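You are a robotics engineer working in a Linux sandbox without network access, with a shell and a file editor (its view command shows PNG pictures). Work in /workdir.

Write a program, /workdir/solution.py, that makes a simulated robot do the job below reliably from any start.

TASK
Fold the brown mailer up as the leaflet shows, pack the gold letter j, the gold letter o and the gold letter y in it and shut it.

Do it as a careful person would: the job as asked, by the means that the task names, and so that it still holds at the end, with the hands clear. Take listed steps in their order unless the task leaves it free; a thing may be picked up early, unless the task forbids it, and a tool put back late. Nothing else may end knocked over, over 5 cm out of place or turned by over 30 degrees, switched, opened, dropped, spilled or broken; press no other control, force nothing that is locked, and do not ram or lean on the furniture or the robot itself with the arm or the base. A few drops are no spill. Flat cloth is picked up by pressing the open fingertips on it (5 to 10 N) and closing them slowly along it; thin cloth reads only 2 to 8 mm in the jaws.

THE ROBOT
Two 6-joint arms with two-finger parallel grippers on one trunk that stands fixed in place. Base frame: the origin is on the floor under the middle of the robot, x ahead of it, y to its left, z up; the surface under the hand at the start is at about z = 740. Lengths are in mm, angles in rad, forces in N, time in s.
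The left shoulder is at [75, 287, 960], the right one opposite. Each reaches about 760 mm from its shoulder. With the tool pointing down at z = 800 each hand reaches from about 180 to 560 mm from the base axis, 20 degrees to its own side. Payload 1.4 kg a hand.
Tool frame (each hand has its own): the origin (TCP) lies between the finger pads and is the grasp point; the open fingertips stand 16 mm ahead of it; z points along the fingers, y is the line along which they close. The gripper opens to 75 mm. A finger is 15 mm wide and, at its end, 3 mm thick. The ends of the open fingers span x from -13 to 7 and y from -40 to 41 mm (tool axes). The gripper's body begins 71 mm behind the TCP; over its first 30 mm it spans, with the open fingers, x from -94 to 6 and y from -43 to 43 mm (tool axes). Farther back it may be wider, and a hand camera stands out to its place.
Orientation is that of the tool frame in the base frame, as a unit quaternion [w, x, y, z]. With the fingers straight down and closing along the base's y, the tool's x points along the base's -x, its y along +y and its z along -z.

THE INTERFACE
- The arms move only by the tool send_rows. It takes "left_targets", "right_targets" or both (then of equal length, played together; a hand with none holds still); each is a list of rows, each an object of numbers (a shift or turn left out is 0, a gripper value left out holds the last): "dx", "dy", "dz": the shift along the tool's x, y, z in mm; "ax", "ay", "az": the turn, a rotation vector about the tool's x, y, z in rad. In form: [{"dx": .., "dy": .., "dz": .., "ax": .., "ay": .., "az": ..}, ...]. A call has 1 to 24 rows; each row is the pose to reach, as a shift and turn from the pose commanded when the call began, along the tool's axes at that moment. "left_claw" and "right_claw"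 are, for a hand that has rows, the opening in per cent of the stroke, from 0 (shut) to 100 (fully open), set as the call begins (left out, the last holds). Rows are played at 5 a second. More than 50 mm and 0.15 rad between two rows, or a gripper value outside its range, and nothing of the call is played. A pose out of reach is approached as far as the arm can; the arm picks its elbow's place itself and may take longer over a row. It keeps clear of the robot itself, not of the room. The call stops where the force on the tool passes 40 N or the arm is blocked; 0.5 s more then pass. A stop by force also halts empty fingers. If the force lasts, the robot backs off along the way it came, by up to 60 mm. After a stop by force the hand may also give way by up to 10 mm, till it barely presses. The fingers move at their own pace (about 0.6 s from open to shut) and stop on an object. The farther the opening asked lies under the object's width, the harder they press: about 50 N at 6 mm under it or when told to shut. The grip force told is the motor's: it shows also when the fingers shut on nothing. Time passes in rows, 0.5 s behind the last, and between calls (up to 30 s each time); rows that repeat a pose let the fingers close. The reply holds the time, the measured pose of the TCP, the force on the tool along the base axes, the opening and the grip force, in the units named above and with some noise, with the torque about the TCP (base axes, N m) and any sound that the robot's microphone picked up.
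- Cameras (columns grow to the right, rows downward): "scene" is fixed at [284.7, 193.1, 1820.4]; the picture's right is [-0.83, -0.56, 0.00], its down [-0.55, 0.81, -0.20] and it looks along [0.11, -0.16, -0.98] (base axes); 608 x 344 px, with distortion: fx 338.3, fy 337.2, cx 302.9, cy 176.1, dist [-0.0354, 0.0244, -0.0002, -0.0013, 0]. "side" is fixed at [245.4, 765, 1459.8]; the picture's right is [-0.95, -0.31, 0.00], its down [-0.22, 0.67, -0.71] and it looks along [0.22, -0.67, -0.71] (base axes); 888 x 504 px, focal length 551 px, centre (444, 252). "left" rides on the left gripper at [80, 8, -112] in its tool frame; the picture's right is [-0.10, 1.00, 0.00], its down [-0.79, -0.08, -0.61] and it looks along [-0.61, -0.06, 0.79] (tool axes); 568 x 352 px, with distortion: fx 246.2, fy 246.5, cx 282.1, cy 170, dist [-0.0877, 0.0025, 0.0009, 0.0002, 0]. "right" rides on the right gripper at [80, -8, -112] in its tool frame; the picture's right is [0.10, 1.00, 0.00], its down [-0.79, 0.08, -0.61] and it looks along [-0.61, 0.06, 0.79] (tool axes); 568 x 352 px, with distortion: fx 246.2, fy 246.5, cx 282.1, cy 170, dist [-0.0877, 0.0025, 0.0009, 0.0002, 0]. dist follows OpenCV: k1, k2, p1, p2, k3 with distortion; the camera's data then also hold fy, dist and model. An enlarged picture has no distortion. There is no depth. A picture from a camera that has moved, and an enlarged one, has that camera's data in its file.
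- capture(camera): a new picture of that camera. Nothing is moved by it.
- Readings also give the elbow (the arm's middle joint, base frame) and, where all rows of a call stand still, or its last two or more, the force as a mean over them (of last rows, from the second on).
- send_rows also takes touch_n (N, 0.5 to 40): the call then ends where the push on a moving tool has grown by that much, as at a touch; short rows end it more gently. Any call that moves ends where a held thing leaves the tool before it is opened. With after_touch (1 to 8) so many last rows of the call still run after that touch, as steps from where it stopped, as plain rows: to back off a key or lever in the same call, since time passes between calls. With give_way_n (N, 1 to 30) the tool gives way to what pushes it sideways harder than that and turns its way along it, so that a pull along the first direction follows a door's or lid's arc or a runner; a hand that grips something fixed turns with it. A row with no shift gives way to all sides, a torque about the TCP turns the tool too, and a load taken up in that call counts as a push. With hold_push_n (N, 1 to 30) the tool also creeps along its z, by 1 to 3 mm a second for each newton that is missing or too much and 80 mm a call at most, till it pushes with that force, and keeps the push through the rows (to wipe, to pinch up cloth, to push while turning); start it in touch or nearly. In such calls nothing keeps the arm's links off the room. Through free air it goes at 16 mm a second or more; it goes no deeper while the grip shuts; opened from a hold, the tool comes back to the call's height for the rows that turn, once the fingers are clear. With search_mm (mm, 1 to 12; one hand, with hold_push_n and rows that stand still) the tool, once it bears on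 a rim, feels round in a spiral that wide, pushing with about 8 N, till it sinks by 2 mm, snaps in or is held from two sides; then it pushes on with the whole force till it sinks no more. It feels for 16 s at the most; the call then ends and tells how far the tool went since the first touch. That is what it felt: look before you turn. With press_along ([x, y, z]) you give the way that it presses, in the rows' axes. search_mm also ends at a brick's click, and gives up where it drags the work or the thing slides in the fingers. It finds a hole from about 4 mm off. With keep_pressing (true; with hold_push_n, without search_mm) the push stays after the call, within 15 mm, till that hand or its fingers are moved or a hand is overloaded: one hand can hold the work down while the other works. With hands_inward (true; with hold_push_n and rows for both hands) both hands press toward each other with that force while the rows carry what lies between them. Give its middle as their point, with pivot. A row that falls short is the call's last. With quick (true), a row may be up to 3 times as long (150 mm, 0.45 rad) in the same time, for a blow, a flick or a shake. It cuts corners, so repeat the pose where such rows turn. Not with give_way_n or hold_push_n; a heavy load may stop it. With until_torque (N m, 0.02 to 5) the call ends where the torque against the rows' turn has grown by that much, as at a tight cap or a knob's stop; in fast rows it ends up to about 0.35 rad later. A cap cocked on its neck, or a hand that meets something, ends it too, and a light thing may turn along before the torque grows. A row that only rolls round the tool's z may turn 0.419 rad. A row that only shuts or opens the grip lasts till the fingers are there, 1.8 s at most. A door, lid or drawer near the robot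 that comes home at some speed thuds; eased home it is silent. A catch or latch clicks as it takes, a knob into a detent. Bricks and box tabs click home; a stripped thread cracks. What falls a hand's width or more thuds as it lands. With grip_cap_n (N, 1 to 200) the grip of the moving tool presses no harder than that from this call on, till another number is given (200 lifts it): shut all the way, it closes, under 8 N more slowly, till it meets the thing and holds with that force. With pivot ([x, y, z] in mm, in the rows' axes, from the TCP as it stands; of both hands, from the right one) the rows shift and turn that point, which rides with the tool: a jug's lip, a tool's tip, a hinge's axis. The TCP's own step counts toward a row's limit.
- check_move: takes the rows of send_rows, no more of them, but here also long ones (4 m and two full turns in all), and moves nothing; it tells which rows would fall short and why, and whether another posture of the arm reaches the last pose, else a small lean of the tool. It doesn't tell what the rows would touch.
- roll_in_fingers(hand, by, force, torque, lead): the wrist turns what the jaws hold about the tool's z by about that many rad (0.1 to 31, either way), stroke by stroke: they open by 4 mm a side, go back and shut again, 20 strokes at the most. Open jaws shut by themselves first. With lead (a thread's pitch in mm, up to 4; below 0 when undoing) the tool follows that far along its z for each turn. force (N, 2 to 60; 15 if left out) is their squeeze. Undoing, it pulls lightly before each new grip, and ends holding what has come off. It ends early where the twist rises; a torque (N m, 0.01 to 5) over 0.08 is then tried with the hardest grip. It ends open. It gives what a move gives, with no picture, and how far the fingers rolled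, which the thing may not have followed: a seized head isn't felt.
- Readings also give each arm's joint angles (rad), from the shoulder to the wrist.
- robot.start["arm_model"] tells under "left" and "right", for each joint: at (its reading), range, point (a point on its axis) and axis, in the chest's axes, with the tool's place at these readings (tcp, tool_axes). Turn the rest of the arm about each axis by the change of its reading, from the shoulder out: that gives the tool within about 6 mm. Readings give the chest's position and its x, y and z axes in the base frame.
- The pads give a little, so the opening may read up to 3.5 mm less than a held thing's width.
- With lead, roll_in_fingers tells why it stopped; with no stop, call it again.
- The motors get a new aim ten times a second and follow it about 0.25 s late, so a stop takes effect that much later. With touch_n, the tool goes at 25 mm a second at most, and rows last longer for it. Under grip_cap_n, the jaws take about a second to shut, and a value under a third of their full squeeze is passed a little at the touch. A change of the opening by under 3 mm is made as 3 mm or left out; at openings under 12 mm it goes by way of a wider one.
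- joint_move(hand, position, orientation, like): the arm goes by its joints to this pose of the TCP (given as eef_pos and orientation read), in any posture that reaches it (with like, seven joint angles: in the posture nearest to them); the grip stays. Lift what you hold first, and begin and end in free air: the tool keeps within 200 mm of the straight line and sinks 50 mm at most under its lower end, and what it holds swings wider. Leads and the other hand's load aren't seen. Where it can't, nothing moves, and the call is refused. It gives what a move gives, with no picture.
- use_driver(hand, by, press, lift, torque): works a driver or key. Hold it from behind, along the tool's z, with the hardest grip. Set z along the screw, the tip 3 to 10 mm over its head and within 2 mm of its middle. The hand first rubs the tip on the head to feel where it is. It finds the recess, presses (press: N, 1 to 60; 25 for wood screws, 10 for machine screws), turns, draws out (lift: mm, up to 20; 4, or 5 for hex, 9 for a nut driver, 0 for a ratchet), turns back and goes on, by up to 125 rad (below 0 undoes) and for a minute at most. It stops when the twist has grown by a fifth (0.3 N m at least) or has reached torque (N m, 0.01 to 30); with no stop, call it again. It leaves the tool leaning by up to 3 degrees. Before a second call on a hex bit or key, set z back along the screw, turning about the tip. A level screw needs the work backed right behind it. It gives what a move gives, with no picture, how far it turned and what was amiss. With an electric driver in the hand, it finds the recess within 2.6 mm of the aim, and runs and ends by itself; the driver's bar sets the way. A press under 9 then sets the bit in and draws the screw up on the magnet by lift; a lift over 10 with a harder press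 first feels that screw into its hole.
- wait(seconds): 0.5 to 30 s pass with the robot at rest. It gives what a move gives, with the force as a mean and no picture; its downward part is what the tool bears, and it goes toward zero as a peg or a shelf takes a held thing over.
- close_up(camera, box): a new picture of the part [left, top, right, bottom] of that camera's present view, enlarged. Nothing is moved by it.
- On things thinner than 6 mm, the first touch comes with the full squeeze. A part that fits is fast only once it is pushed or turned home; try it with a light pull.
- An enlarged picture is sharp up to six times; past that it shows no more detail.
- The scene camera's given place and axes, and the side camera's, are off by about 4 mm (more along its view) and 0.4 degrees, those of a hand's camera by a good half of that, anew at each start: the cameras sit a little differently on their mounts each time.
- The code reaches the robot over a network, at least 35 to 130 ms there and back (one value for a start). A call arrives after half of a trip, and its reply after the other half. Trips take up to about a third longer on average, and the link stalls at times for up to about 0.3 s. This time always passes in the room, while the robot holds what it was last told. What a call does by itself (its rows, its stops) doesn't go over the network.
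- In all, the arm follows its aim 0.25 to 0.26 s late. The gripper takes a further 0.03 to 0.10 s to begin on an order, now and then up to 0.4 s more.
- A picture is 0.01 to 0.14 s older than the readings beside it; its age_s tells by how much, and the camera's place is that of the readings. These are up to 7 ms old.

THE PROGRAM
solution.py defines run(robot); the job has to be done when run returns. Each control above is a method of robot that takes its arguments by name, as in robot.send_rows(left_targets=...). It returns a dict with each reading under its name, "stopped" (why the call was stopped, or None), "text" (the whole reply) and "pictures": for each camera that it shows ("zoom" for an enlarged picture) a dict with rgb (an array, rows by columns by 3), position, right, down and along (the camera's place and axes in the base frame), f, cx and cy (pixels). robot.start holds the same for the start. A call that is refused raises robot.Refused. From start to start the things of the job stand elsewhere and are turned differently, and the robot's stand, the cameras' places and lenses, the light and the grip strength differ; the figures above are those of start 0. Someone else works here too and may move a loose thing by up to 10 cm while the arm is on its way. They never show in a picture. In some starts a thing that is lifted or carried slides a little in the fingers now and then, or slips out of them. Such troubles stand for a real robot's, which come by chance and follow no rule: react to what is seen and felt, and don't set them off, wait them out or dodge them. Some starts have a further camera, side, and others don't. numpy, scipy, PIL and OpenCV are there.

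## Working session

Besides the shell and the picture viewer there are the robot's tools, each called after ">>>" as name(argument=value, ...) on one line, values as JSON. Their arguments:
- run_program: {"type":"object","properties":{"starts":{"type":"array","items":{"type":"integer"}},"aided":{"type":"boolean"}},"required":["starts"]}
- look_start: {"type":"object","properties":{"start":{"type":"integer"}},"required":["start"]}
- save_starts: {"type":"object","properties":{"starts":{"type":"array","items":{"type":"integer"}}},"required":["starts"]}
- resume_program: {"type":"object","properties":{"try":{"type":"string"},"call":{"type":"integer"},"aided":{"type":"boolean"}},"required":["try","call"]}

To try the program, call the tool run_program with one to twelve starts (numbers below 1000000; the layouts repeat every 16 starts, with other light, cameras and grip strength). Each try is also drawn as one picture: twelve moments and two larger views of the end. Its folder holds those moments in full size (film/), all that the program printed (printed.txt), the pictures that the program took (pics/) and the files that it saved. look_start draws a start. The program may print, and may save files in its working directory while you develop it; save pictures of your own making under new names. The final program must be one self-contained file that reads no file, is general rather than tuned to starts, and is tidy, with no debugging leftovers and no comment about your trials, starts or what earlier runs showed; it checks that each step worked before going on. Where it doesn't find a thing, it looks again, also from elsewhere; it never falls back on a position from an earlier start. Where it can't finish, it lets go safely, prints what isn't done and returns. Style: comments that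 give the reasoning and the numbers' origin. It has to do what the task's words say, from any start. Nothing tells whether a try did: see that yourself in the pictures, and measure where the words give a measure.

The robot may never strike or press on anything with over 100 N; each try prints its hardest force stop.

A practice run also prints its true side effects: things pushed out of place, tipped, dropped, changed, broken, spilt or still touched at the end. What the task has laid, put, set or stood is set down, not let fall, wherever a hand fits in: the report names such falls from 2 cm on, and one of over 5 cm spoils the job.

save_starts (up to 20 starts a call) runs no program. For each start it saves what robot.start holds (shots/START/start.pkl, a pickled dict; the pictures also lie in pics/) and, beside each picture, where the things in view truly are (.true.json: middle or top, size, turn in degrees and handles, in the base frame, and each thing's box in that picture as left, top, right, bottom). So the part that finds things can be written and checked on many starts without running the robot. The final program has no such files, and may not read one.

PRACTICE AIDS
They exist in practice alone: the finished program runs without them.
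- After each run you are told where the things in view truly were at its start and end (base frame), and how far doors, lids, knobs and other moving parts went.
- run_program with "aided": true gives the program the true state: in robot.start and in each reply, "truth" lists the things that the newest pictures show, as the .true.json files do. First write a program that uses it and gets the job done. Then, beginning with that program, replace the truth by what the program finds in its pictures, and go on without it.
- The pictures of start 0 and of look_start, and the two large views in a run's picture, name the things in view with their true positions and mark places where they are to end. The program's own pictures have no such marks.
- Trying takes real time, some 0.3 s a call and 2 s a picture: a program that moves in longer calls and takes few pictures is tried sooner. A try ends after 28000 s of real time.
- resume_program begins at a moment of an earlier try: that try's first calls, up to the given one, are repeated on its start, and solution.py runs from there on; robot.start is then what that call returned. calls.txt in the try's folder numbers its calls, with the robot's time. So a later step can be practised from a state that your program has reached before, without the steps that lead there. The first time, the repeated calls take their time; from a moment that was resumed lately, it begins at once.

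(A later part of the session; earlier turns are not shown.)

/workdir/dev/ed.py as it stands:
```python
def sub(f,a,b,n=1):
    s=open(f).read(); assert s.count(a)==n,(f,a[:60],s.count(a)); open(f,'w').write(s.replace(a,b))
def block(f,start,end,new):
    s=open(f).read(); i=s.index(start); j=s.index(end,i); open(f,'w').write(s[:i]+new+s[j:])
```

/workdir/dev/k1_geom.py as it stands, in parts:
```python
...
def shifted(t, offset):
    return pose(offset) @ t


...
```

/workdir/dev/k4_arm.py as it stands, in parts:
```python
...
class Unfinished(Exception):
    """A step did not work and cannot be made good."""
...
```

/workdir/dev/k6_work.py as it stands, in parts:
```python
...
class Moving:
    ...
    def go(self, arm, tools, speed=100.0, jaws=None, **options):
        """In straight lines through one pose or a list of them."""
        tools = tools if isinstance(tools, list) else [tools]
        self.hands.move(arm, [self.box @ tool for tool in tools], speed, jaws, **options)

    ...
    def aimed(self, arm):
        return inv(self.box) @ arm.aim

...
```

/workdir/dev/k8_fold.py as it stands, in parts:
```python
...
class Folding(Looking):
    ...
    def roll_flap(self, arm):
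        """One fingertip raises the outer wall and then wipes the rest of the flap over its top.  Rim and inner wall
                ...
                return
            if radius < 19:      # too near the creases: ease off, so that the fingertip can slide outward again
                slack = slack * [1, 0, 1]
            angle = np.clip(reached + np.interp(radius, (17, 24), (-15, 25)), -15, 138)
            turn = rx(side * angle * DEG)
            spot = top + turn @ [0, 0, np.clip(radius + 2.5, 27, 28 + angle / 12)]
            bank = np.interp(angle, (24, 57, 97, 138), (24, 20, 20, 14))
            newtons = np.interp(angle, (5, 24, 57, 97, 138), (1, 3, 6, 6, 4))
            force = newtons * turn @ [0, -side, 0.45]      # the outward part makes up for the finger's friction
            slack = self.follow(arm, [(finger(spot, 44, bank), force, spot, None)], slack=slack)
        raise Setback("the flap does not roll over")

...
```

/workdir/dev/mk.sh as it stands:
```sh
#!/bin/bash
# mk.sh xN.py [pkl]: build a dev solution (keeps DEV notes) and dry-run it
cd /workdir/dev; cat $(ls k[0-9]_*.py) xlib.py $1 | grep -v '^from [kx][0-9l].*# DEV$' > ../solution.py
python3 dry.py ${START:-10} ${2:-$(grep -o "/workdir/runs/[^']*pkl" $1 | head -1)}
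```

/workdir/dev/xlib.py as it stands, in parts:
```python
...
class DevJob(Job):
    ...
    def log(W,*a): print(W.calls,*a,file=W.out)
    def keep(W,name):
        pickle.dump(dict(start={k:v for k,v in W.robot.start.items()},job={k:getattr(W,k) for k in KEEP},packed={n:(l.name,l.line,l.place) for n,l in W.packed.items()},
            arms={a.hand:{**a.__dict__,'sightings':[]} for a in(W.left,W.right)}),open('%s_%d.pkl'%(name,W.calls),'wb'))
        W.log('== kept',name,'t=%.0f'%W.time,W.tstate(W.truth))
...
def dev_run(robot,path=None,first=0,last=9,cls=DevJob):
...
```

```bash
cd /workdir/dev && diff old/061/k8_fold.py k8_fold.py; cd ..; for d in runs/060_start*; do echo $d $(grep -E "helper off" $d/log.txt | head -1 | sed 's/.*t[0-9]* //') '|' $(grep -E "kept roll1" $d/log.txt | head -1 | sed 's/.* t[0-9]* //'); done; for d in runs/069_start*; do echo $d $(grep -E "helper off" $d/log.txt | head -1 | sed 's/.*t[0-9]* //') '|' $(grep -E "kept roll1" $d/log.txt | head -1 | sed 's/.* t[0-9]* //'); done
```

```text
239c239,241
<         self.go(holder, shifted(finger(92, 0, 18), -2 * U), 30, rest=1)
---
>         # The front finger must not lose its load.  So the hand is only tilted halfway to level, and then settles on
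>         # both ears by force: each time it is commanded from where it has got to, it turns by up to 4 degrees.
>         self.go(holder, finger(91, 5, 17), 30, rest=1)
241,255c243,255
<             for _ in range(2):      # the hand settles on both ears alike when it is commanded from where it has got to
<                 here = self.where(holder)
<                 self.go(holder, self.bearing(holder, here, 20, apply(here, edge) - 3 * U), 30, rest=1)
<             self.note("both held %.0f" % gap(self.where(holder), finger(90, 0, 0), 0), "box", "front", "back", ("front ear", -1), ("back ear", -1))  # DEV
<             self.let_go(helper, 100)
<             self.go(helper, shifted(self.where(helper), [0, 150, 15]), 150)
<             self.note("helper off", "box", "front", "back", "lid", ("front ear", 1), ("back ear", 1))  # DEV
<             check_hold(0)
<             self.look("back", "front")
<             self.note("  seen %.0f %.0f" % (self.angles["front"], self.angles["back"]))  # DEV
<             lower = min(("front", "back"), key=self.angles.get)
<             if self.angles[lower] > 78:      # else the ear would stand higher than the rim that is to cover it
<                 return
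<             self.raise_wall(lower, 85, 89)
<         raise Setback("the walls do not stay up")
---
>             self.note("settling %.1f" % np.degrees(np.arcsin(self.where(holder)[2, 1])), "front", "back", ("front ear", -1), ("back ear", -1))  # DEV
>             here = self.where(holder)
>             self.go(holder, self.bearing(holder, here, 20, apply(here, edge) - 4 * U), 30, rest=1)
>         self.note("both held %.0f %.1f" % (gap(self.where(holder), finger(90, 0, 0), 0), np.degrees(np.arcsin(self.where(holder)[2, 1]))), "box", "front", "back", ("front ear", -1), ("back ear", -1))  # DEV
>         self.let_go(helper, 100)
>         self.go(helper, shifted(self.where(helper), [0, 150, 15]), 150)
>         self.note("helper off", "box", "front", "back", "lid", ("front ear", 1), ("back ear", 1))  # DEV
>         check_hold(0)
>         self.look("back", "front")
>         self.note("  seen %.0f %.0f" % (self.angles["front"], self.angles["back"]))  # DEV
>         # At under 80 degrees an ear stands 8 mm higher than the rim that is to cover it.
>         expect(min(self.angles["front"], self.angles["back"]) > 80, "a wall has sagged under the finger")
>         self.angles["front"] = min(self.angles["front"], 89)      # from above, a steeper wall looks just the same
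290,291c290,292
<         # The jaws open to 44 mm, so that the roll ends with one finger on either side of the double wall.
<         self.go(arm, [on_flap((90, 1, 21), -6, 44, 26)] * 3 + [on_flap((88, 0, 20), 22, 44, 24)], 50, jaws=44, rest=1)
---
>         # The jaws open to 44 mm, so that the roll ends with one finger on either side of the double wall.  The
>         # fingertip slides up over the creases with the wall some degrees off the ears, where it presses only lightly.
>         self.go(arm, [on_flap((87, 1, 21), -6, 44, 26)] * 3 + [on_flap((84, 0, 20), 23, 44, 24)], 50, jaws=44, rest=1)
293c294
<         for _ in range(16):
---
>         for _ in range(24):
299c300,302
<             angle = np.clip(reached + np.interp(radius, (16, 22), (6, 25)), 5, 138)
---
>             if radius < 19:      # too near the creases: ease off, so that the fingertip can slide outward again
>                 slack = slack * [1, 0, 1]
>             angle = np.clip(reached + np.interp(radius, (17, 24), (-15, 25)), -15, 138)
301c304
<             spot = top + turn @ [0, 0, np.clip(radius + 2.5, 25, 26 + angle / 10)]
---
>             spot = top + turn @ [0, 0, np.clip(radius + 2.5, 27, 28 + angle / 12)]
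runs/060_start149 B=87 F=89 Lid=-0 | Lfe=90 Lt=98 Lo=89 Li=51 Rbe=94 Lbe=90 Rfe=92 Ro=18 B=87 F=89
runs/060_start159 B=85 F=87 Lid=-0 | Lfe=89 Lt=92 Lo=89 Li=58 Rbe=98 Rfe=92 Lbe=90 Ro=18 B=85 F=87
runs/060_start160 F=87 B=89 Lid=0 | Lfe=90 Lt=98 Lo=89 Li=55 Rfe=93 Rbe=95 Lbe=90 Ro=17 F=87 B=89
runs/060_start161 B=89 F=89 Lid=-0 | Lt=98 Lfe=90 Lo=89 Li=52 Rbe=87 Rfe=92 Lbe=90 Ro=20 B=89 F=89
runs/060_start162 B=86 F=87 Lid=-0 | Lfe=90 Lt=96 Lo=89 Li=57 Rbe=94 Rfe=91 Lbe=90 Ro=18 B=86 F=88
runs/060_start163 F=88 B=89 Lid=-0 | Lfe=90 Lt=98 Lo=89 Li=51 Rfe=90 Lbe=90 Rbe=92 Ro=18 F=88 B=89
runs/060_start167 F=88 B=88 Lid=-1 | Lfe=90 Lt=98 Lo=89 Li=50 Rfe=91 Rbe=93 Lbe=90 Ro=18 F=88 B=89
runs/060_start168 B=86 F=85 Lid=-0 | Lt=98 Lfe=90 Lo=90 Li=53 Rbe=99 Rfe=95 Lbe=90 Ro=17 B=87 F=86
runs/060_start169 B=87 F=87 Lid=-0 | Lfe=90 Lt=98 Lo=89 Li=56 Rbe=92 Rfe=93 Lbe=90 Ro=18 B=87 F=87
runs/060_start171 F=90 B=88 Lid=-0 | Lfe=90 Lt=98 Lo=89 Li=46 Rfe=91 Rbe=93 Lbe=90 Ro=18 F=89 B=88
runs/060_start172 F=88 B=88 Lid=-0 | Lfe=90 Lt=99 Lo=90 Li=48 Rfe=95 Rbe=91 Lbe=90 Ro=19 F=88 B=88
runs/060_start173 F=89 B=88 Lid=-0 | Lfe=90 Lt=98 Lo=89 Li=52 Rfe=92 Rbe=93 Lbe=90 Ro=18 F=88 B=88
runs/069_start200 F=92 B=84 Lid=-0 | Lfe=90 Lt=94 Lo=89 Li=58 Rbe=90 Rfe=93 Lbe=90 Ro=18 F=91 B=85
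runs/069_start204 F=92 B=88 Lid=-0 | Lfe=90 Lo=88 Lt=70 Li=86 Rfe=91 Rbe=90 Lbe=90 Ro=19 F=91 B=88
runs/069_start206 F=92 B=87 Lid=-0 | Lfe=90 Lo=90 Lt=71 Li=81 Rfe=90 Rbe=82 Lbe=90 Ro=19 F=91
runs/069_start208 F=92 B=88 Lid=0 | Lfe=90 Lo=89 Lt=72 Li=85 Rfe=90 Rbe=90 Lbe=89 Ro=18 F=91 B=88
runs/069_start209 F=92 B=87 Lid=-0 | Lfe=90 Lo=88 Lt=70 Li=84 Rfe=92 Rbe=84 Lbe=89 Ro=19 F=91
runs/069_start211 F=92 B=88 Lid=0 | Lfe=90 Lt=71 Lo=88 Li=81 Rfe=88 Rbe=90 Lbe=89 Ro=18 F=91 B=87
runs/069_start212 F=92 B=86 Lid=0 | Lfe=90 Lo=88 Lt=72 Li=83 Rfe=90 Rbe=90 Lbe=89 Ro=18 F=91 B=87
runs/069_start213 F=92 B=88 Lid=-0 | Lfe=90 Lt=71 Lo=88 Li=82 Rfe=89 Rbe=88 Lbe=89 Ro=19 F=91 B=88
runs/069_start214 F=92 B=86 Lid=-0 | Lfe=90 Lt=69 Lo=90 Li=83 Rfe=89 Rbe=89 Lbe=90 Ro=18 F=91 B=86
runs/069_start215 F=92 B=88 Lid=0 | Lfe=90 Lt=71 Lo=88 Li=83 Rfe=88 Rbe=89 Lbe=90 Ro=18 F=91 B=88
runs/069_start216 F=91 B=86 Lid=-0 | Lfe=90 Lo=88 Lt=70 Li=84 Rfe=88 Rbe=90 Lbe=89 Ro=18 F=91 B=86
runs/069_start220 F=92 B=88 Lid=-0 | Lfe=90 Lt=70 Lo=88 Li=84 Rfe=89 Rbe=88 Lbe=89 Ro=18 F=91
```

```bash
cd /workdir && ls runs/069_start204/*.pkl runs/069_start220/*.pkl; sed -n '/^class DevJob/,$p' dev/xlib.py | head -120; grep -nE "^(32[0-9]|33[0-9]|34[0-9]) " runs/069_start204/calls.txt | cut -c1-150
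```

```text
runs/069_start204/cal_54.pkl
runs/069_start204/crease_flaps_252.pkl
runs/069_start204/roll1_342.pkl
runs/069_start204/shot003.pkl
runs/069_start204/shot004.pkl
runs/069_start204/shot006.pkl
runs/069_start204/shot009.pkl
runs/069_start204/shot012.pkl
runs/069_start204/shot015.pkl
runs/069_start204/shot018.pkl
runs/069_start204/shot021.pkl
runs/069_start204/shot024.pkl
runs/069_start204/shot027.pkl
runs/069_start204/shot029.pkl
runs/069_start204/shot031.pkl
runs/069_start204/shot034.pkl
runs/069_start204/shot037.pkl
runs/069_start204/shot040.pkl
runs/069_start204/shot043.pkl
runs/069_start204/shot046.pkl
runs/069_start204/shot049.pkl
runs/069_start204/shot052.pkl
runs/069_start204/shot054.pkl
runs/069_start204/shot056.pkl
runs/069_start204/shot059.pkl
runs/069_start204/shot071.pkl
runs/069_start204/shot078.pkl
runs/069_start204/shot081.pkl
runs/069_start204/shot087.pkl
runs/069_start204/shot090.pkl
runs/069_start204/shot103.pkl
runs/069_start204/shot115.pkl
runs/069_start204/shot128.pkl
runs/069_start204/shot141.pkl
runs/069_start204/shot156.pkl
runs/069_start204/shot160.pkl
runs/069_start204/shot168.pkl
runs/069_start204/shot172.pkl
runs/069_start204/shot178.pkl
runs/069_start204/shot186.pkl
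runs/069_start204/shot189.pkl
runs/069_start204/shot201.pkl
runs/069_start204/shot207.pkl
runs/069_start204/shot215.pkl
runs/069_start204/shot218.pkl
runs/069_start204/shot224.pkl
runs/069_start204/shot229.pkl
runs/069_start204/shot232.pkl
runs/069_start204/shot241.pkl
runs/069_start204/shot245.pkl
runs/069_start204/shot252.pkl
runs/069_start204/shot255.pkl
runs/069_start204/shot261.pkl
runs/069_start204/shot264.pkl
runs/069_start204/shot268.pkl
runs/069_start204/shot274.pkl
runs/069_start204/shot278.pkl
runs/069_start204/shot284.pkl
runs/069_start204/shot288.pkl
runs/069_start204/shot294.pkl
runs/069_start204/shot298.pkl
runs/069_start204/shot308.pkl
runs/069_start204/shot312.pkl
runs/069_start204/shot318.pkl
runs/069_start204/shot322.pkl
runs/069_start204/shot330.pkl
runs/069_start204/shot331.pkl
runs/069_start204/shot333.pkl
runs/069_start204/shot334.pkl
runs/069_start204/shot405.pkl
runs/069_start204/shot407.pkl
runs/069_start204/shot413.pkl
runs/069_start204/shot416.pkl
runs/069_start204/shot420.pkl
runs/069_start204/shot421.pkl
runs/069_start204/shot422.pkl
runs/069_start204/shot423.pkl
runs/069_start204/shot429.pkl
runs/069_start204/shot430.pkl
runs/069_start204/shot431.pkl
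runs/069_start204/shot432.pkl
runs/069_start204/shot438.pkl
runs/069_start204/shot440.pkl
runs/069_start204/shot446.pkl
runs/069_start204/shot449.pkl
runs/069_start204/shot453.pkl
runs/069_start204/shot454.pkl
runs/069_start204/shot455.pkl
runs/069_start204/shot456.pkl
runs/069_start204/shot462.pkl
runs/069_start204/shot468.pkl
runs/069_start204/shot470.pkl
runs/069_start204/shot476.pkl
runs/069_start204/shot479.pkl
runs/069_start204/shot483.pkl
runs/069_start204/shot484.pkl
runs/069_start204/shot485.pkl
runs/069_start204/shot486.pkl
runs/069_start204/shot492.pkl
runs/069_start204/shot498.pkl
runs/069_start204/shot500.pkl
runs/069_start204/shot506.pkl
runs/069_start204/shot509.pkl
runs/069_start204/shot513.pkl
runs/069_start204/shot514.pkl
runs/069_start204/shot515.pkl
runs/069_start204/shot516.pkl
runs/069_start204/shot522.pkl
runs/069_start204/shot528.pkl
runs/069_start204/stand_ears_215.pkl
runs/069_start204/stand_first_ear_78.pkl
runs/069_start220/cal_54.pkl
runs/069_start220/crease_flaps_262.pkl
runs/069_start220/roll1_350.pkl
runs/069_start220/shot003.pkl
runs/069_start220/shot004.pkl
runs/069_start220/shot006.pkl
runs/069_start220/shot009.pkl
runs/069_start220/shot012.pkl
runs/069_start220/shot015.pkl
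runs/069_start220/shot018.pkl
runs/069_start220/shot021.pkl
runs/069_start220/shot024.pkl
runs/069_start220/shot027.pkl
runs/069_start220/shot029.pkl
runs/069_start220/shot031.pkl
runs/069_start220/shot034.pkl
runs/069_start220/shot037.pkl
runs/069_start220/shot040.pkl
runs/069_start220/shot043.pkl
runs/069_start220/shot046.pkl
runs/069_start220/shot049.pkl
runs/069_start220/shot052.pkl
runs/069_start220/shot054.pkl
runs/069_start220/shot056.pkl
runs/069_start220/shot059.pkl
runs/069_start220/shot071.pkl
runs/069_start220/shot078.pkl
runs/069_start220/shot081.pkl
runs/069_start220/shot087.pkl
runs/069_start220/shot090.pkl
runs/069_start220/shot103.pkl
runs/069_start220/shot116.pkl
runs/069_start220/shot129.pkl
runs/069_start220/shot142.pkl
runs/069_start220/shot158.pkl
runs/069_start220/shot162.pkl
runs/069_start220/shot170.pkl
runs/069_start220/shot174.pkl
runs/069_start220/shot180.pkl
runs/069_start220/shot188.pkl
runs/069_start220/shot191.pkl
runs/069_start220/shot197.pkl
runs/069_start220/shot200.pkl
runs/069_start220/shot212.pkl
runs/069_start220/shot217.pkl
runs/069_start220/shot225.pkl
runs/069_start220/shot228.pkl
runs/069_start220/shot234.pkl
runs/069_start220/shot239.pkl
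runs/069_start220/shot242.pkl
runs/069_start220/shot251.pkl
runs/069_start220/shot255.pkl
runs/069_start220/shot262.pkl
runs/069_start220/shot265.pkl
runs/069_start220/shot271.pkl
runs/069_start220/shot274.pkl
runs/069_start220/shot278.pkl
runs/069_start220/shot284.pkl
runs/069_start220/shot288.pkl
runs/069_start220/shot294.pkl
runs/069_start220/shot298.pkl
runs/069_start220/shot304.pkl
runs/069_start220/shot308.pkl
runs/069_start220/shot318.pkl
runs/069_start220/shot322.pkl
runs/069_start220/shot328.pkl
runs/069_start220/shot332.pkl
runs/069_start220/shot340.pkl
runs/069_start220/shot342.pkl
runs/069_start220/shot417.pkl
runs/069_start220/shot419.pkl
runs/069_start220/shot423.pkl
runs/069_start220/shot424.pkl
runs/069_start220/shot425.pkl
runs/069_start220/shot426.pkl
runs/069_start220/shot432.pkl
runs/069_start220/shot438.pkl
runs/069_start220/shot440.pkl
runs/069_start220/shot446.pkl
runs/069_start220/shot449.pkl
runs/069_start220/shot453.pkl
runs/069_start220/shot454.pkl
runs/069_start220/shot455.pkl
runs/069_start220/shot456.pkl
runs/069_start220/shot462.pkl
runs/069_start220/shot468.pkl
runs/069_start220/shot470.pkl
runs/069_start220/shot476.pkl
runs/069_start220/shot479.pkl
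runs/069_start220/shot483.pkl
runs/069_start220/shot484.pkl
runs/069_start220/shot485.pkl
runs/069_start220/shot486.pkl
runs/069_start220/shot492.pkl
runs/069_start220/shot498.pkl
runs/069_start220/shot500.pkl
runs/069_start220/shot506.pkl
runs/069_start220/shot509.pkl
runs/069_start220/shot513.pkl
runs/069_start220/shot514.pkl
runs/069_start220/shot515.pkl
runs/069_start220/shot516.pkl
runs/069_start220/shot522.pkl
runs/069_start220/shot528.pkl
runs/069_start220/stand_ears_225.pkl
runs/069_start220/stand_first_ear_78.pkl
class DevJob(Job):
    def __init__(W,robot,saved=None):
        W.calls=0; W.last='left'; W.dry=getattr(robot,'dry',0) is True; W.truth=None; W.G=None; W.stage=''; W.quiet=('grip','hold','scooped','free','pinch'); W.out=open('log.txt','w',buffering=1); W.time=0
        start=saved['start'] if saved else robot.start
        class Count:
            def __getattr__(s,n):
                if n=='start': return start
                f=getattr(robot,n)
                if not callable(f) or n=='Refused': return f
                def g(**k):
                    W.calls+=1; r=f(**k); W.time=r.get('time_s',W.time)
                    for h in('left','right'):
                        if h+'_targets' in k: W.last=h
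                    if 'heard' in r or r['stopped'] or 'out of reach' in r['text'] or 'leant' in r['text']: W.log(' *',re.sub(r'stops so far[^|]*','',extra(r))[:200],[f.name for f in traceback.extract_stack()][-6:-3] if r['stopped'] or 'leant' in r['text'] else '')
                    if r.get('truth'): W.truth=r['truth']
                    return r
                return g
        super().__init__(Count()); W.note=W.devnote; W.hands.reply=robot.start
        if saved:
            W.__dict__.update(saved['job']); W.packed={n:Letter(*a) for n,a in saved['packed'].items()}
            for a in(W.left,W.right): a.__dict__.update(saved['arms'][a.hand])
        if W.dry: robot.work=W; globals()['expect']=lambda *a: None
        if W.dry and os.environ.get('CARD'): W.bearing=lambda arm,tool,*a,**k: tool
    def log(W,*a): print(W.calls,*a,file=W.out)
    def keep(W,name):
        pickle.dump(dict(start={k:v for k,v in W.robot.start.items()},job={k:getattr(W,k) for k in KEEP},packed={n:(l.name,l.line,l.place) for n,l in W.packed.items()},
            arms={a.hand:{**a.__dict__,'sightings':[]} for a in(W.left,W.right)}),open('%s_%d.pkl'%(name,W.calls),'wb'))
        W.log('== kept',name,'t=%.0f'%W.time,W.tstate(W.truth))
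    def tstate(W,truth,names=None):
        b,tilt=tbox(truth); A=tang(truth)
        return ('box%s t%.0f '%(xyh(b if W.G is None else W.G@b),tilt) if b is not None and (names is None or 'box' in names) else '')+' '.join('%s=%.0f'%(code(n),a) for n,a in A.items() if (abs(a)>3 if names is None else n in names))
    def devnote(W,tag,*names,arm=None,fit=None,found=None,**k):
        if tag=='travel':
            if k['room']<0 or k['tried']>25: W.log(' travel tight',{a:round(float(b)) for a,b in k.items()}); W.dry and print(W.stage,'travel tight',k,file=sys.stderr)
        elif tag=='look':
            b=tbox(W.truth)[0]
            if b is not None and W.G is None: W.G=W.box@inv(b); W.log('frame',diff(b,W.box))
            e=diff(W.G@b,W.box) if b is not None else np.zeros(3); m=diff(k['before'],W.box)
            if np.abs(e).max()>2 or np.abs(m).max()>3 or fit.share<.85: W.log(' look moved',m,'err',e,'share %.2f'%fit.share,fit.points)
        elif tag=='survey':
            A=tang(W.truth); W.log('survey',xyh(W.box),' '.join('%s=%.0f/%.0f'%(code(n),W.angles[n],A.get(n,np.nan)) for n in names))
        elif tag=='sighting': W.log('sighting',arm.hand,'%.2f'%fit.share,fit.points,untwist(inv(W.box)@fit.box)*[1,1,1,57,57,57])
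        elif found is not None:
            T=tletters(W.truth); G=np.eye(4) if W.G is None else W.G
            W.log(tag,' '.join('%s %.2f %s e%s'%(n,l.score,xyh(inv(W.box)@l.place) if tag=='inside' else xyh(l.place),(xyh(l.place)-xyh(G@T[l.name])) if l.name in T else '?') for n,l in found.items()),
                  {n:apply(inv(W.box)@G,p[:3,3]).round().tolist() for n,p in T.items()} if tag=='inside' else '')
        elif tag=='tips':
            a=W.left; T=W.where(a); W.tips=getattr(W,'tips',[])+['%.1f/%.1f v%.0f w%.0f F%.0f,%.0f;'%(*[apply(T,[6,s*names[0][1]*a.width/2,16])[2] for s in(1,-1)],apply(T,[6,names[0][1]*a.width/2,16])[1]*names[0][1]-(SIDE_END if names[0][0]=='inner' else EAR_END),a.width,*((W.box[:3,:3].T@a.force)[1:]*[names[0][1],1]))]
            if len(W.tips)==3: W.log('tips',*W.tips); W.tips=[]
        elif tag.startswith('seat'):
            a=getattr(W.hands,W.last); T=W.where(a); A=tang(W.hands.reply.get('truth')); s=names[0]
            W.log(tag,a.hand[0],apply(T,[0,0,16]).round(),'bank %.0f'%(s*np.degrees(np.arctan2(T[1,2],-T[2,2]))),'F',(W.box[:3,:3].T@a.force).round(),'w',a.width,'%.1f %.1f %.1f'%tuple(A.get((n,s),np.nan) for n in('outer','rim','inner')),'t%.0f'%(tbox(W.hands.reply.get('truth'))[1] or 0))
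        elif tag not in W.quiet:
            a=arm or getattr(W.hands,W.last)
            W.log(tag,a.hand[0],apply(W.where(a),[0,0,16]).round(),'F',(W.box[:3,:3].T@a.force).round(),'w',a.width,W.tstate(W.hands.reply.get('truth'),names))
    def record(W,photo,kind):
        if W.dry: return photo
        p=dict(photo.picture); p['rgb']=cv2.imencode('.png',p['rgb'])[1]
        pickle.dump(dict(kind=kind,call=W.calls,stage=W.stage,pic=p,camera=photo.camera,clear=cv2.imencode('.png',photo.clear)[1],truth=W.truth,G=W.G,box=W.box,angles=dict(W.angles),locked=set(W.locked)),open('shot%03d.pkl'%W.calls,'wb'))
        return photo
    def scene_photo(W,points=None): return W.record(super().scene_photo(points),'scene' if points is None else 'zoom')
    def hand_photo(W,arm): return W.record(super().hand_photo(arm),arm.hand)
    def retreat(W):
        W.log('!! retreat',repr(sys.exc_info()[1]),[f.name for f in traceback.extract_tb(sys.exc_info()[2])][1:5],W.tstate(W.truth)); super().retreat()
class DryJob(DevJob):
    def look(W,*n): return 0
    def survey(W,*n): W.park(W.right,W.left)
    def locate(W):
        import lay; W.box=tbox(lay.things(int(os.environ.get('START',10))).values())[0]
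        for a in(W.right,W.left): W.hands.jump(a,parking_place(a))
        for a in(W.left,W.right):
            V=W.calibration_views(a); print(a.hand,len(V),np.ptp([inverse(a.side,t)[0] for t in V],axis=0).round(1))
            for t in V: W.travel(a,inv(W.box)@t)
            W.park(a)
    def find_letters(W,names):
        import lay; W.park(W.left,W.right); return {n:Letter(n,LETTERS[n],p) for n,p in tletters(lay.things(int(os.environ.get('START',10))).values()).items() if n in names}
    def see_letter(W,arm,l): l.score=1; return l
    def seen_angles(W,*a): return dict.fromkeys(super().seen_angles(*a),90)
    def look_inside(W): super().look_inside(); return {}
    def hand_photo(W,arm):
        p=W.robot.start['pictures'][arm.hand]; ph=Photo(p,arm.tool@arm.mount,W.casts[arm.hand]); ph.hide(finger_parts(arm.tool,arm.width)); return ph
def dev_run(robot,path=None,first=0,last=9,cls=DevJob):
    W=(DryJob if getattr(robot,'dry',0) is True else cls)(robot,path and pickle.load(open(path,'rb')))
    try:
        if not path: W.locate(); W.keep('cal')
        for what,action,check in W.steps()[1:][first:last]:
            W.stage=action.__name__; W.attempt(what,action,check); W.keep(W.stage)
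    except (Unfinished,Setback,robot.Refused) as e:
        with contextlib.suppress(Setback,robot.Refused): W.retreat()
        print('STOPPED',W.calls,W.stage,repr(e)); W.log('STOPPED',repr(e))
    else: print('DONE',W.calls,W.time); W.log('DONE')
    return W
320:320 615.5 s send_rows
321:321 619.5 s send_rows
322:322 619.6 s close_up
323:323 622.1 s send_rows
324:324 623.9 s send_rows
325:325 624.9 s send_rows
326:326 625.9 s send_rows
327:327 626.9 s send_rows
328:328 628.7 s send_rows
329:329 630.5 s send_rows
330:330 630.6 s close_up
331:331 631.5 s close_up
332:332 636.4 s send_rows
333:333 636.5 s close_up
334:334 637.3 s close_up
335:335 643.4 s send_rows
336:336 645.8 s send_rows
337:337 647.0 s send_rows
338:338 648.2 s send_rows
339:339 649.4 s send_rows
340:340 650.8 s send_rows
341:341 652.2 s send_rows
342:342 653.4 s send_rows
343:343 655.2 s send_rows
344:344 656.4 s send_rows
345:345 657.8 s send_rows
346:346 659.5 s send_rows
347:347 661.1 s send_rows
348:348 662.0 s send_rows
349:349 663.4 s send_rows
```

```bash
cd /workdir && for s in 200 208 211 213; do echo == 069 $s; grep -E " r .* phi|kept roll" runs/069_start$s/log.txt | sed -E 's/^[0-9]+ +r ([0-9.]+) phi (-?[0-9]+) .* w [0-9.]+ /\1@\2 /; s/.*kept (roll-?1).*/\1\n/' | tr '\n' ';' | sed 's/;;/\n/g'; done;  for s in 160 161 171; do echo == 060 $s; grep -E " r .* phi|kept roll" runs/060_start$s/log.txt | sed -E 's/^[0-9]+ +r ([0-9.]+) phi (-?[0-9]+) .* w [0-9.]+ /\1@\2 /; s/.*kept (roll-?1).*/\1\n/' | tr '\n' ';' | sed 's/;;/\n/g'; done
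```

```text
== 069 200
26.8@-14 Lt=0 Li=19 Lo=82;30.4@14 Lt=1 Li=19 Lo=90;31.5@39 Lt=14 Li=37 Lo=90;30.3@64 Lt=35 Li=41 Lo=90;32.2@90 Lt=66 Lo=90 Li=42;34.5@123 Lt=86 Lo=88 Li=54;37.2@136 Lt=94 Lo=89 Li=58;roll1
23.7@-26 Rt=1 Ri=18 Ro=79;24.0@-8 Rt=1 Ri=18 Ro=83;38.5@24 Ri=22 Rt=3 Ro=90;40.1@51 Rt=14 Ri=42 Ro=90;37.8@76 Rt=24 Ri=66 Ro=90;32.3@117 Rt=21 Ro=87 Ri=117;32.4@146 Ro=90 Rt=20 Ri=136;roll-1
== 069 208
27.8@-16 Lt=0 Li=19 Lo=81;30.4@13 Lt=1 Li=19 Lo=89;33.5@37 Lt=11 Li=35 Lo=90;32.1@61 Lt=29 Li=43 Lo=90;32.8@88 Lt=61 Li=43 Lo=90;35.0@115 Lt=67 Lo=90 Li=67;38.3@141 Lo=89 Lt=72 Li=85;roll1
23.8@-25 Ri=18 Rt=1 Ro=80;27.8@-3 Ri=19 Rt=1 Ro=84;36.4@29 Ri=25 Rt=5 Ro=90;37.8@59 Rt=18 Ri=44 Ro=90;36.3@86 Rt=29 Ri=67 Ro=90;33.0@125 Rt=27 Ro=87 Ri=112;33.6@149 Rt=25 Ro=90 Ri=130;roll-1
== 069 211
25.9@-16 Lt=1 Li=19 Lo=82;29.0@12 Lt=1 Li=19 Lo=89;34.7@39 Lt=11 Li=37 Lo=90;33.4@65 Lt=31 Li=44 Lo=90;33.2@94 Lt=62 Li=44 Lo=90;34.0@121 Lt=66 Lo=90 Li=70;35.5@140 Lt=71 Lo=88 Li=81;roll1
23.6@-23 Ri=19 Rt=1 Ro=80;24.3@-2 Ri=19 Rt=1 Ro=84;37.0@31 Ri=25 Rt=5 Ro=90;38.8@59 Rt=17 Ri=46 Ro=90;35.4@89 Rt=21 Ri=81 Ro=90;31.3@124 Rt=19 Ri=118 Ro=87;33.9@148 Ro=90 Rt=17 Ri=136;roll-1
== 069 213
25.9@-17 Lt=0 Li=18 Lo=82;27.7@9 Lt=1 Li=18 Lo=89;28.9@30 Lt=13 Li=34 Lo=90;33.2@60 Lt=27 Li=40 Lo=90;33.2@83 Lt=54 Li=41 Lo=90;36.8@107 Lt=67 Lo=90 Li=56;37.7@136 Lt=71 Lo=88 Li=82;roll1
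22.9@-26 Rt=1 Ri=17 Ro=81;24.0@-10 Rt=1 Ri=17 Ro=84;34.4@20 Ri=20 Rt=3 Ro=90;35.4@45 Rt=14 Ri=38 Ro=90;35.2@75 Rt=45 Ri=42 Ro=90;33.8@112 Rt=90 Ro=89 Ri=38;30.2@137 Rt=98 Ro=89 Ri=49;roll-1
== 060 160
24.4@-1 Lt=0 Li=19 Lo=85;30.9@29 Lt=6 Li=27 Lo=90;30.0@53 Lt=18 Li=42 Lo=90;31.6@79 Lt=51 Li=42 Lo=90;33.7@107 Lt=82 Lo=90 Li=41;35.5@130 Lt=98 Lo=89 Li=49;37.4@136 Lt=98 Lo=89 Li=55;roll1
19.8@-8 Rt=1 Ri=18 Ro=86;23.0@14 Rt=1 Ri=19 Ro=90;33.4@41 Rt=10 Ri=35 Ro=90;34.0@68 Rt=28 Ri=46 Ro=90;33.9@100 Rt=66 Ro=90 Ri=46;33.1@132 Rt=92 Ro=89 Ri=48;34.8@140 Rt=98 Ro=89 Ri=50;roll-1
== 060 161
23.6@-2 Lt=-0 Li=19 Lo=86;28.0@21 Lt=6 Li=22 Lo=90;19.9@43 Lt=13 Li=29 Lo=90;20.8@63 Lt=38 Lo=90 Li=33;34.3@85 Lt=67 Lo=90 Li=32;35.7@112 Lt=96 Lo=88 Li=35;37.9@130 Lt=98 Lo=89 Li=52;roll1
19.5@-12 Rt=1 Ri=18 Ro=83;21.3@2 Rt=1 Ri=18 Ro=86;34.5@31 Rt=6 Ri=25 Ro=90;35.9@57 Rt=21 Ri=43 Ro=90;35.1@84 Rt=52 Ri=44 Ro=90;33.5@122 Rt=98 Ro=89 Ri=41;32.1@134 Rt=98 Ro=89 Ri=50;roll-1
== 060 171
24.5@-0 Lt=2 Li=20 Lo=86;29.5@27 Lt=6 Li=28 Lo=90;30.4@53 Lt=20 Li=43 Lo=90;30.5@79 Lt=48 Li=44 Lo=90;33.1@107 Lt=78 Lo=90 Li=42;33.8@133 Lt=98 Lo=89 Li=46;roll1
20.5@-8 Rt=1 Ri=18 Ro=84;25.4@19 Rt=1 Ri=18 Ro=89;30.1@45 Rt=11 Ri=33 Ro=90;31.2@70 Rt=33 Ri=42 Ro=90;33.8@101 Rt=76 Ro=90 Ri=39;32.8@127 Rt=98 Ro=89 Ri=42;34.8@133 Rt=98 Ro=89 Ri=48;roll-1
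```

```bash
cd /workdir/dev && cat > e70.py <<'EOF'
from ed import *
sub('k8_fold.py','''        self.note("both held %.0f''','''        # The front wall is at its stop, 92 degrees, where the side flap would catch on it: let it back by about 4.
        self.go(holder, shifted(self.aimed(holder), -3.5 * U), 30, jaws=69, rest=2)
        self.note("both held %.0f''')
sub('k8_fold.py','''            angle = np.clip(reached + np.interp(radius, (17, 24), (-15, 25)), -15, 138)
''','''            stride = np.interp(reached, (10, 30), (16, 25))      # short while the radius can still settle without load
            angle = np.clip(reached + np.interp(radius, (17, 24), (-15, stride)), -15, 138)
''')
sub('k8_fold.py','''np.clip(radius + 2.5, 27, 28 + angle / 12)]''','''np.clip(radius + 2.5, 26 + side, 27 + side + angle / 11)]''')
EOF
python3 e70.py; ls ../runs/069_start{200,208,211}/build*.pkl
cat > x22.py <<'EOF'
def run(robot):
    import glob
    t=robot.start.get('time_s',0)
    if getattr(robot,'dry',0) is True: return dev_run(robot,None,3,5)
    for d,name,first,last in (('069_start204','crease_flaps',3,5),('069_start220','crease_flaps',3,5),('069_start211','build_left_wall',4,5),('069_start200','build_left_wall',4,5),('069_start208','build_left_wall',4,5)):
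        p=glob.glob('/workdir/runs/%s/%s_*.pkl'%(d,name))[0]; n=int(p[:-4].split('_')[-1])
        T=float([l for l in open('/workdir/runs/%s/calls.txt'%d) if l.startswith('%d '%n)][0].split()[1])
        if abs(T-t)<0.25:
            print(d,n); return dev_run(robot,p,first,last)
    print('no state',t)
EOF
cat x21.py; ./mk.sh x22.py 2>&1 | grep -v tight | tail -5
```

```text
../runs/069_start200/build_left_wall_336.pkl
../runs/069_start200/build_right_wall_407.pkl
../runs/069_start208/build_left_wall_359.pkl
../runs/069_start208/build_right_wall_421.pkl
../runs/069_start211/build_left_wall_363.pkl
../runs/069_start211/build_right_wall_434.pkl
from xlib import *  # DEV
def run(robot):
    dev_run(robot)
Traceback (most recent call last):
  File "/workdir/dev/dry.py", line 83, in <module>
    d=pickle.load(open(sys.argv[2],'rb'))['arms'] if len(sys.argv)>2 else {h:dict(command=Arm(h,st).read) for h in('left','right')}
                  ~~~~^^^^^^^^^^^^^^^^^^
FileNotFoundError: [Errno 2] No such file or directory: '/workdir/runs/%s/%s_*.pkl'
```

```bash
cd /workdir/dev && cat mk.sh && sed -i '1i from xlib import *  # DEV' x22.py && sed -i "s#glob.glob('/workdir/runs/%s/%s_\*.pkl'%(d,name))#glob.glob('/workdir/runs/%s/%s_*'%(d,name))#" x22.py && ./mk.sh x22.py 2>&1 | grep -v tight | tail -5
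```

```text
#!/bin/bash
# mk.sh xN.py [pkl]: build a dev solution (keeps DEV notes) and dry-run it
cd /workdir/dev; cat $(ls k[0-9]_*.py) xlib.py $1 | grep -v '^from [kx][0-9l].*# DEV$' > ../solution.py
python3 dry.py ${START:-10} ${2:-$(grep -o "/workdir/runs/[^']*pkl" $1 | head -1)}
       ~~~~^^
  File "/workdir/solution.py", line 1949, in build_left_wall
    if self.angles["outer", 1] < 75:
       ~~~~~~~~~~~^^^^^^^^^^^^
KeyError: ('outer', 1)
```

>>> resume_program(try="069_start204", call=252, aided=true)

```text
start 204: the program ran to its end; ended at 787 s after 172 calls; force stops 2, the hardest at 40 N; side effects: none; picture: runs/070_start204/film.png
truly, at the start (base frame, mm): brown mailer middle [412.0, 170.0, 741.0], turned -68.0 degrees; gold letter j middle [549.0, -147.0, 757.0], turned -92.0 degrees; brown mailer inside top [416.0, 171.0, 743.0], turned -68.0 degrees; gold letter o middle [462.0, -144.0, 757.0], turned -92.0 degrees; gold letter y middle [374.0, -140.0, 757.0], turned -92.0 degrees; brown mailer front wall middle [321.0, 132.0, 741.0], turned to 0.0 degrees (shut 90.0, open 0.0); brown mailer right front ear middle [369.0, 19.0, 741.0], turned to -0.0 degrees (shut 90.0, open 0.0); brown mailer left front ear middle [275.0, 246.0, 741.0], turned to -0.0 degrees (shut 90.0, open 0.0); brown mailer right outer wall middle [464.0, 44.0, 741.0], turned to 0.0 degrees (shut 90.0, open 0.0); brown mailer left outer wall middle [360.0, 296.0, 741.0], turned to 0.0 degrees (shut 90.0, open 0.0); brown mailer right wall top middle [480.0, 6.0, 741.0], turned to 0.0 degrees (shut 90.0, open 0.0); brown mailer back wall middle [504.0, 208.0, 741.0], turned to -0.0 degrees (shut 90.0, open 0.0); brown mailer left wall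 top middle [345.0, 333.0, 741.0], turned to 0.0 degrees (shut 90.0, open 0.0); brown mailer right inner wall middle [495.0, -31.0, 741.0], turned to 0.0 degrees (shut 90.0, open 0.0); brown mailer right back ear middle [549.0, 94.0, 741.0], turned to 0.0 degrees (shut 90.0, open 0.0); brown mailer left back ear middle [456.0, 320.0, 741.0], turned to 0.0 degrees (shut 90.0, open 0.0)
truly, at the end (base frame, mm): brown mailer middle [383.0, 158.0, 741.0], turned -91.0 degrees; gold letter j middle [549.0, -147.0, 757.0], turned -92.0 degrees; brown mailer inside top [387.0, 158.0, 743.0], turned -91.0 degrees; gold letter o middle [462.0, -144.0, 757.0], turned -92.0 degrees; gold letter y middle [374.0, -140.0, 757.0], turned -92.0 degrees; brown mailer left wall top middle [385.0, 253.0, 817.0], turned to 87.7 degrees (shut 90.0, open 0.0); brown mailer left front ear middle [350.0, 254.0, 778.0], turned to 89.5 degrees (shut 90.0, open 0.0); brown mailer left lid wing middle [449.0, 272.0, 876.0], turned to 0.1 degrees (shut 90.0, open 0.0); brown mailer left outer wall middle [385.0, 256.0, 779.0], turned to 89.6 degrees (shut 90.0, open 0.0); brown mailer left inner wall middle [385.0, 249.0, 780.0], turned to 91.7 degrees (shut 90.0, open 0.0); brown mailer left back ear middle [419.0, 252.0, 778.0], turned to 89.5 degrees (shut 90.0, open 0.0)
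truly, parts that move: brown mailer front wall turns from 90 (shut) to 0 (open) degrees: 0 at the start, -0.1 to 92.2 on the way, 89.2 at the end; brown mailer right front ear turns from 90 (shut) to 0 (open) degrees: -0 at the start, -0 to 171.9 on the way, 89.5 at the end; brown mailer left front ear turns from 90 (shut) to 0 (open) degrees: -0 at the start, -0 to 172 on the way, 89.5 at the end; brown mailer right outer wall turns from 90 (shut) to 0 (open) degrees: 0 at the start, -0.2 to 90.4 on the way, 89.6 at the end; brown mailer left outer wall turns from 90 (shut) to 0 (open) degrees: 0 at the start, -0.1 to 92.5 on the way, 89.6 at the end; brown mailer right wall top turns from 90 (shut) to 0 (open) degrees: 0 at the start, -2.2 to 96.2 on the way, 93.8 at the end; brown mailer back wall turns from 90 (shut) to 0 (open) degrees: -0 at the start, -0.3 to 89.1 on the way, 89.1 at the end; brown mailer left wall top turns from 90 (shut) to 0 (open) degrees: 0 at the start, -0.7 to 95 on the way, 87.7 at the end
069_start204 252
DONE 424 786.6
```

>>> resume_program(try="069_start211", call=363, aided=true)

```text
start 211: the program ran to its end; ended at 789 s after 78 calls; force stops 1, the hardest at 40 N; side effects: none; picture: runs/071_start211/film.png
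truly, at the start (base frame, mm): brown mailer middle [337.0, 221.0, 741.0], turned -90.0 degrees; gold letter j middle [444.0, -96.0, 757.0], turned -35.0 degrees; brown mailer inside top [341.0, 221.0, 743.0], turned -90.0 degrees; gold letter o middle [393.0, -168.0, 757.0], turned -35.0 degrees; gold letter y middle [343.0, -240.0, 757.0], turned -35.0 degrees; order board middle [393.0, -168.0, 744.0], turned -35.0 degrees; brown mailer right inner wall middle [338.0, 4.0, 741.0], turned to 0.0 degrees (shut 90.0, open 0.0); brown mailer front wall middle [239.0, 221.0, 741.0], turned to 0.0 degrees (shut 90.0, open 0.0); brown mailer right front ear middle [240.0, 98.0, 741.0], turned to -0.0 degrees (shut 90.0, open 0.0); brown mailer right wall top middle [338.0, 44.0, 741.0], turned to 0.0 degrees (shut 90.0, open 0.0); brown mailer right outer wall middle [338.0, 85.0, 741.0], turned to 0.0 degrees (shut 90.0, open 0.0); brown mailer back wall middle [437.0, 222.0, 741.0], turned to -0.0 degrees (shut 90.0, open 0.0); brown mailer right back ear middle [436.0, 99.0, 741.0], turned to 0.0 degrees (shut 90.0, open 0.0); brown mailer left front ear middle [239.0, 343.0, 741.0], turned to -0.0 degrees (shut 90.0, open 0.0); brown mailer left outer wall middle [337.0, 357.0, 741.0], turned to 0.0 degrees (shut 90.0, open 0.0); brown mailer left back ear middle [435.0, 344.0, 741.0], turned to 0.0 degrees (shut 90.0, open 0.0)
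truly, at the end (base frame, mm): brown mailer middle [367.0, 153.0, 741.0], turned -91.0 degrees; gold letter j middle [444.0, -96.0, 757.0], turned -35.0 degrees; brown mailer inside top [371.0, 152.0, 743.0], turned -91.0 degrees; gold letter o middle [393.0, -168.0, 757.0], turned -35.0 degrees; gold letter y middle [343.0, -240.0, 757.0], turned -35.0 degrees; brown mailer left wall top middle [369.0, 248.0, 817.0], turned to 84.4 degrees (shut 90.0, open 0.0); brown mailer left lid wing middle [433.0, 267.0, 876.0], turned to 0.1 degrees (shut 90.0, open 0.0); brown mailer left front ear middle [335.0, 248.0, 778.0], turned to 89.6 degrees (shut 90.0, open 0.0); brown mailer left outer wall middle [369.0, 251.0, 779.0], turned to 89.7 degrees (shut 90.0, open 0.0); brown mailer left inner wall middle [369.0, 244.0, 780.0], turned to 95.0 degrees (shut 90.0, open 0.0); brown mailer left back ear middle [403.0, 247.0, 778.0], turned to 89.6 degrees (shut 90.0, open 0.0)
truly, parts that move: brown mailer right inner wall turns from 90 (shut) to 0 (open) degrees: 0 at the start, 0 to 136.8 on the way, 86.1 at the end; brown mailer front wall turns from 90 (shut) to 0 (open) degrees: 0 at the start, 0 to 92.2 on the way, 89.2 at the end; brown mailer right front ear turns from 90 (shut) to 0 (open) degrees: -0 at the start, -0 to 171.9 on the way, 89.5 at the end; brown mailer right wall top turns from 90 (shut) to 0 (open) degrees: 0 at the start, -0.5 to 94.3 on the way, 93.3 at the end; brown mailer right outer wall turns from 90 (shut) to 0 (open) degrees: 0 at the start, -0.1 to 90.4 on the way, 89.6 at the end; brown mailer back wall turns from 90 (shut) to 0 (open) degrees: -0 at the start, -0.2 to 89.2 on the way, 89.2 at the end; brown mailer right back ear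 turns from 90 (shut) to 0 (open) degrees: 0 at the start, 0 to 171.6 on the way, 89.5 at the end; brown mailer left front ear turns from 90 (shut) to 0 (open) degrees: -0 at the start, -0 to 172 on the way, 89.6 at the end
069_start211 363
DONE 441 788.6
```

```bash
cd /workdir; cat > dev/rl.sh <<'EOF'
#!/bin/bash
for d in "$@"; do echo == $d; grep -E "helper off" $d/log.txt | sed 's/.*t[0-9]* //'; grep -E " r .* phi|kept roll" $d/log.txt | sed -E 's/^[0-9]+ +r ([0-9.]+) phi (-?[0-9]+) .* w [0-9.]+ /\1@\2 /; s/.*kept (roll-?1).*/\1\n/' | tr '\n' ';' | sed 's/;;/\n/g'; grep -c "seat b0 N12" $d/log.txt; done
EOF
chmod +x dev/rl.sh; dev/rl.sh runs/070_start204 runs/071_start211; grep -E "settling|both held|seen" runs/070_start204/log.txt | tail -7; grep seat runs/071_start211/log.txt | cut -c1-150
```

```text
== runs/070_start204
F=88 B=86 Lid=-0
26.1@-17 Lt=0 Li=19 Lo=83;27.3@-4 Lt=1 Li=19 Lo=86;31.7@16 Lt=3 Li=22 Lo=90;34.8@36 Lt=12 Li=37 Lo=90;34.7@61 Lt=29 Li=43 Lo=90;34.0@91 Lt=60 Li=44 Lo=90;32.6@121 Lt=89 Lo=88 Li=44;33.8@137 Lt=95 Lo=89 Li=53;roll1
25.0@-23 Ri=18 Rt=1 Ro=80;24.9@-8 Ri=18 Rt=1 Ro=83;31.5@14 Ri=20 Rt=2 Ro=88;35.5@35 Rt=8 Ri=30 Ro=90;35.8@63 Rt=24 Ri=45 Ro=90;34.5@90 Rt=48 Ri=54 Ro=90;29.6@124 Rt=80 Ro=87 Ri=56;32.3@142 Rt=87 Ro=88 Ri=62;roll-1
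2
== runs/071_start211
23.7@-24 Ri=19 Rt=1 Ro=80;24.0@-10 Ri=19 Rt=1 Ro=83;27.5@6 Ri=20 Rt=2 Ro=86;38.0@30 Ri=26 Rt=5 Ro=90;38.8@59 Rt=17 Ri=46 Ro=90;34.9@86 Rt=20 Ri=78 Ro=90;29.4@121 Rt=18 Ri=115 Ro=86;32.0@150 Rt=16 Ro=90 Ri=137;roll-1
3
312   seen 64 l [70. 94. 52.] F [2. 1. 2.] w 2.3 
322   seen 93 l [41. 94. 46.] F [ 3. -1.  2.] w 2.3 
323 settling 4.1 r [ -4. -69.  68.] F [-3. -1. 13.] w 62.3 Rfe=89 Rbe=89 B=88
324 settling 2.3 r [ -7. -69.  67.] F [-0. -1. 13.] w 62.0 Rfe=88 Rbe=89 B=88
325 settling 1.6 r [ -6. -69.  67.] F [ 3. -0. 13.] w 62.0 Rfe=87 Rbe=89 B=88
327 both held 12 0.6 r [ -7. -70.  68.] F [ 3.  0. 14.] w 68.8 box[395. 192.  23.] t0 Rfe=88 Rbe=88 B=88
331   seen 89 85 l [ 40. 247. 155.] F [ 0. -0. -1.] w 30.3 
384  * stopped in row 3 (right hand): the held thing left the tool; the commanded pose is now the measured one ['roll_in', 'seat_tabs', 'go']
387 seat b0 N12 j r [ 17. -96.  24.] bank 0 F [-5. -3. 16.] w 8.4 90.4 58.3 121.3 t0
388 seat b14 N21 j r [ 28. -83.  22.] bank 4 F [-7. -9. 20.] w 9.5 90.4 59.7 119.9 t0
389  * | stopped in row 1 (right hand): the force on the tool passed its limit at 40 N (the readings are from after the stop); the commanded pose is n
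391 seat b14 N21 j13 r [ 29. -87.  13.] bank 6 F [-2. -5. 19.] w 12.5 90.3 60.2 119.5 t0
392 seat b9 N21 j r [ 32. -87.  14.] bank 5 F [-1. -2. 17.] w 12.5 90.3 64.3 115.5 t0
393 seat b5 N21 j r [ 33. -86.  15.] bank 3 F [-1. -0. 17.] w 11.8 90.3 64.8 113.7 t0
394 seat b2 N21 j r [ 34. -88.  15.] bank 2 F [ 0.  1. 16.] w 11.8 89.9 66.4 111.8 t0
395 seat b2 N21 j17 r [ 35. -86.  15.] bank 1 F [ 0. -1. 16.] w 16.7 89.6 66.6 106.8 t0
398 seat b0 N12 j r [ 18. -94.  13.] bank -0 F [-2. -2. 13.] w 8.4 90.1 65.9 114.0 t0
399 seat b14 N24 j r [ 28. -80.  11.] bank 3 F [ -8. -11.  20.] w 9.5 90.4 67.7 112.2 t0
400 seat b14 N24 j13 r [ 31. -82.  12.] bank 6 F [-4. -7. 20.] w 12.2 90.4 69.4 110.6 t0
401 seat b9 N24 j r [ 32. -80.  13.] bank 3 F [-4. -2. 20.] w 13.3 90.3 68.8 108.5 t0
402 seat b5 N24 j r [ 35. -82.  15.] bank 2 F [ 0.  0. 19.] w 12.9 89.8 69.6 107.7 t0
403 seat b2 N24 j r [ 35. -83.  15.] bank 1 F [ 0.  1. 19.] w 12.9 89.8 69.6 107.7 t0
404 seat b2 N24 j17 r [ 36. -81.  15.] bank 1 F [-1.  2. 19.] w 16.7 89.7 69.8 107.4 t0
407 seat b0 N12 j r [ 18. -94.  13.] bank -0 F [-2. -0. 14.] w 8.4 90.1 66.5 113.4 t0
408 seat b14 N26 j r [ 26. -81.  11.] bank 3 F [ -9. -12.  23.] w 9.5 90.4 68.3 111.7 t0
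409 seat b14 N26 j13 r [ 29. -84.  12.] bank 7 F [-1. -3. 23.] w 14.1 90.3 70.3 109.8 t0
410  * | stopped in row 3 (right hand): the held thing left the tool; the commanded pose is now the measured one ['seat_tabs', 'press_rim', 'go']
412 seat b9 N26 j r [ 34. -82.  12.] bank 4 F [-2. -1. 19.] w 12.9 90.3 78.9 100.5 t0
413 seat b5 N26 j r [ 36. -83.  14.] bank 3 F [-2. -1. 20.] w 12.5 90.3 79.6 99.9 t0
414 seat b2 N26 j17 r [ 37. -82.  14.] bank 1 F [-1.  1. 20.] w 16.7 89.6 79.9 99.5 t0
433 seat b5 N31 j l [ 16. -98.   9.] bank 4 F [-7.  2. 30.] w 16.7 89.8 94.2 86.1 t0
434 seat b-2 N31 j l [  16. -100.    9.] bank -1 F [-5.  4. 28.] w 17.1 89.7 94.2 86.1 t5
435 seat b4 N31 j l [ 16. -98.   9.] bank 3 F [-5.  3. 31.] w 16.7 89.7 94.3 86.0 t1
```

```bash
cd /workdir/dev && cat > e71.py <<'EOF'
from ed import *
sub('k8_fold.py','''            force = newtons * turn @ [0, -side, 0.45]      # the outward part makes up for the finger's friction
''','''            # An outward drag on the card makes the rim's crease yield first; too early, it only slides the finger out.
            drag = 0.45 if radius < 22 else np.interp(angle, (24, 57), (0.05, 0.45))
            force = newtons * turn @ [0, -side, drag]
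''')
EOF
python3 e71.py
cat > x23.py <<'EOF'
from xlib import *  # DEV
class Short(DevJob):
    def roll_in(W,arm):
        if arm.side==1: return super().roll_in(arm)
        W.roll_flap(arm); W.keep('roll-1'); raise Unfinished('enough')
    def retreat(W): pass
def run(robot):
    import glob
    t=robot.start.get('time_s',0)
    if getattr(robot,'dry',0) is True: return
    for d,name,first,last in (('069_start204','crease_flaps',3,5),('069_start211','build_left_wall',4,5)):
        p=glob.glob('/workdir/runs/%s/%s_*'%(d,name))[0]; n=int(p[:-4].split('_')[-1])
        T=float([l for l in open('/workdir/runs/%s/calls.txt'%d) if l.startswith('%d '%n)][0].split()[1])
        if abs(T-t)<0.25:
            print(d,n); return dev_run(robot,p,first,last,Short)
    print('no state',t)
EOF
./mk.sh x23.py 2>&1 | tail -2
```

```text
dry ok, calls 0
```

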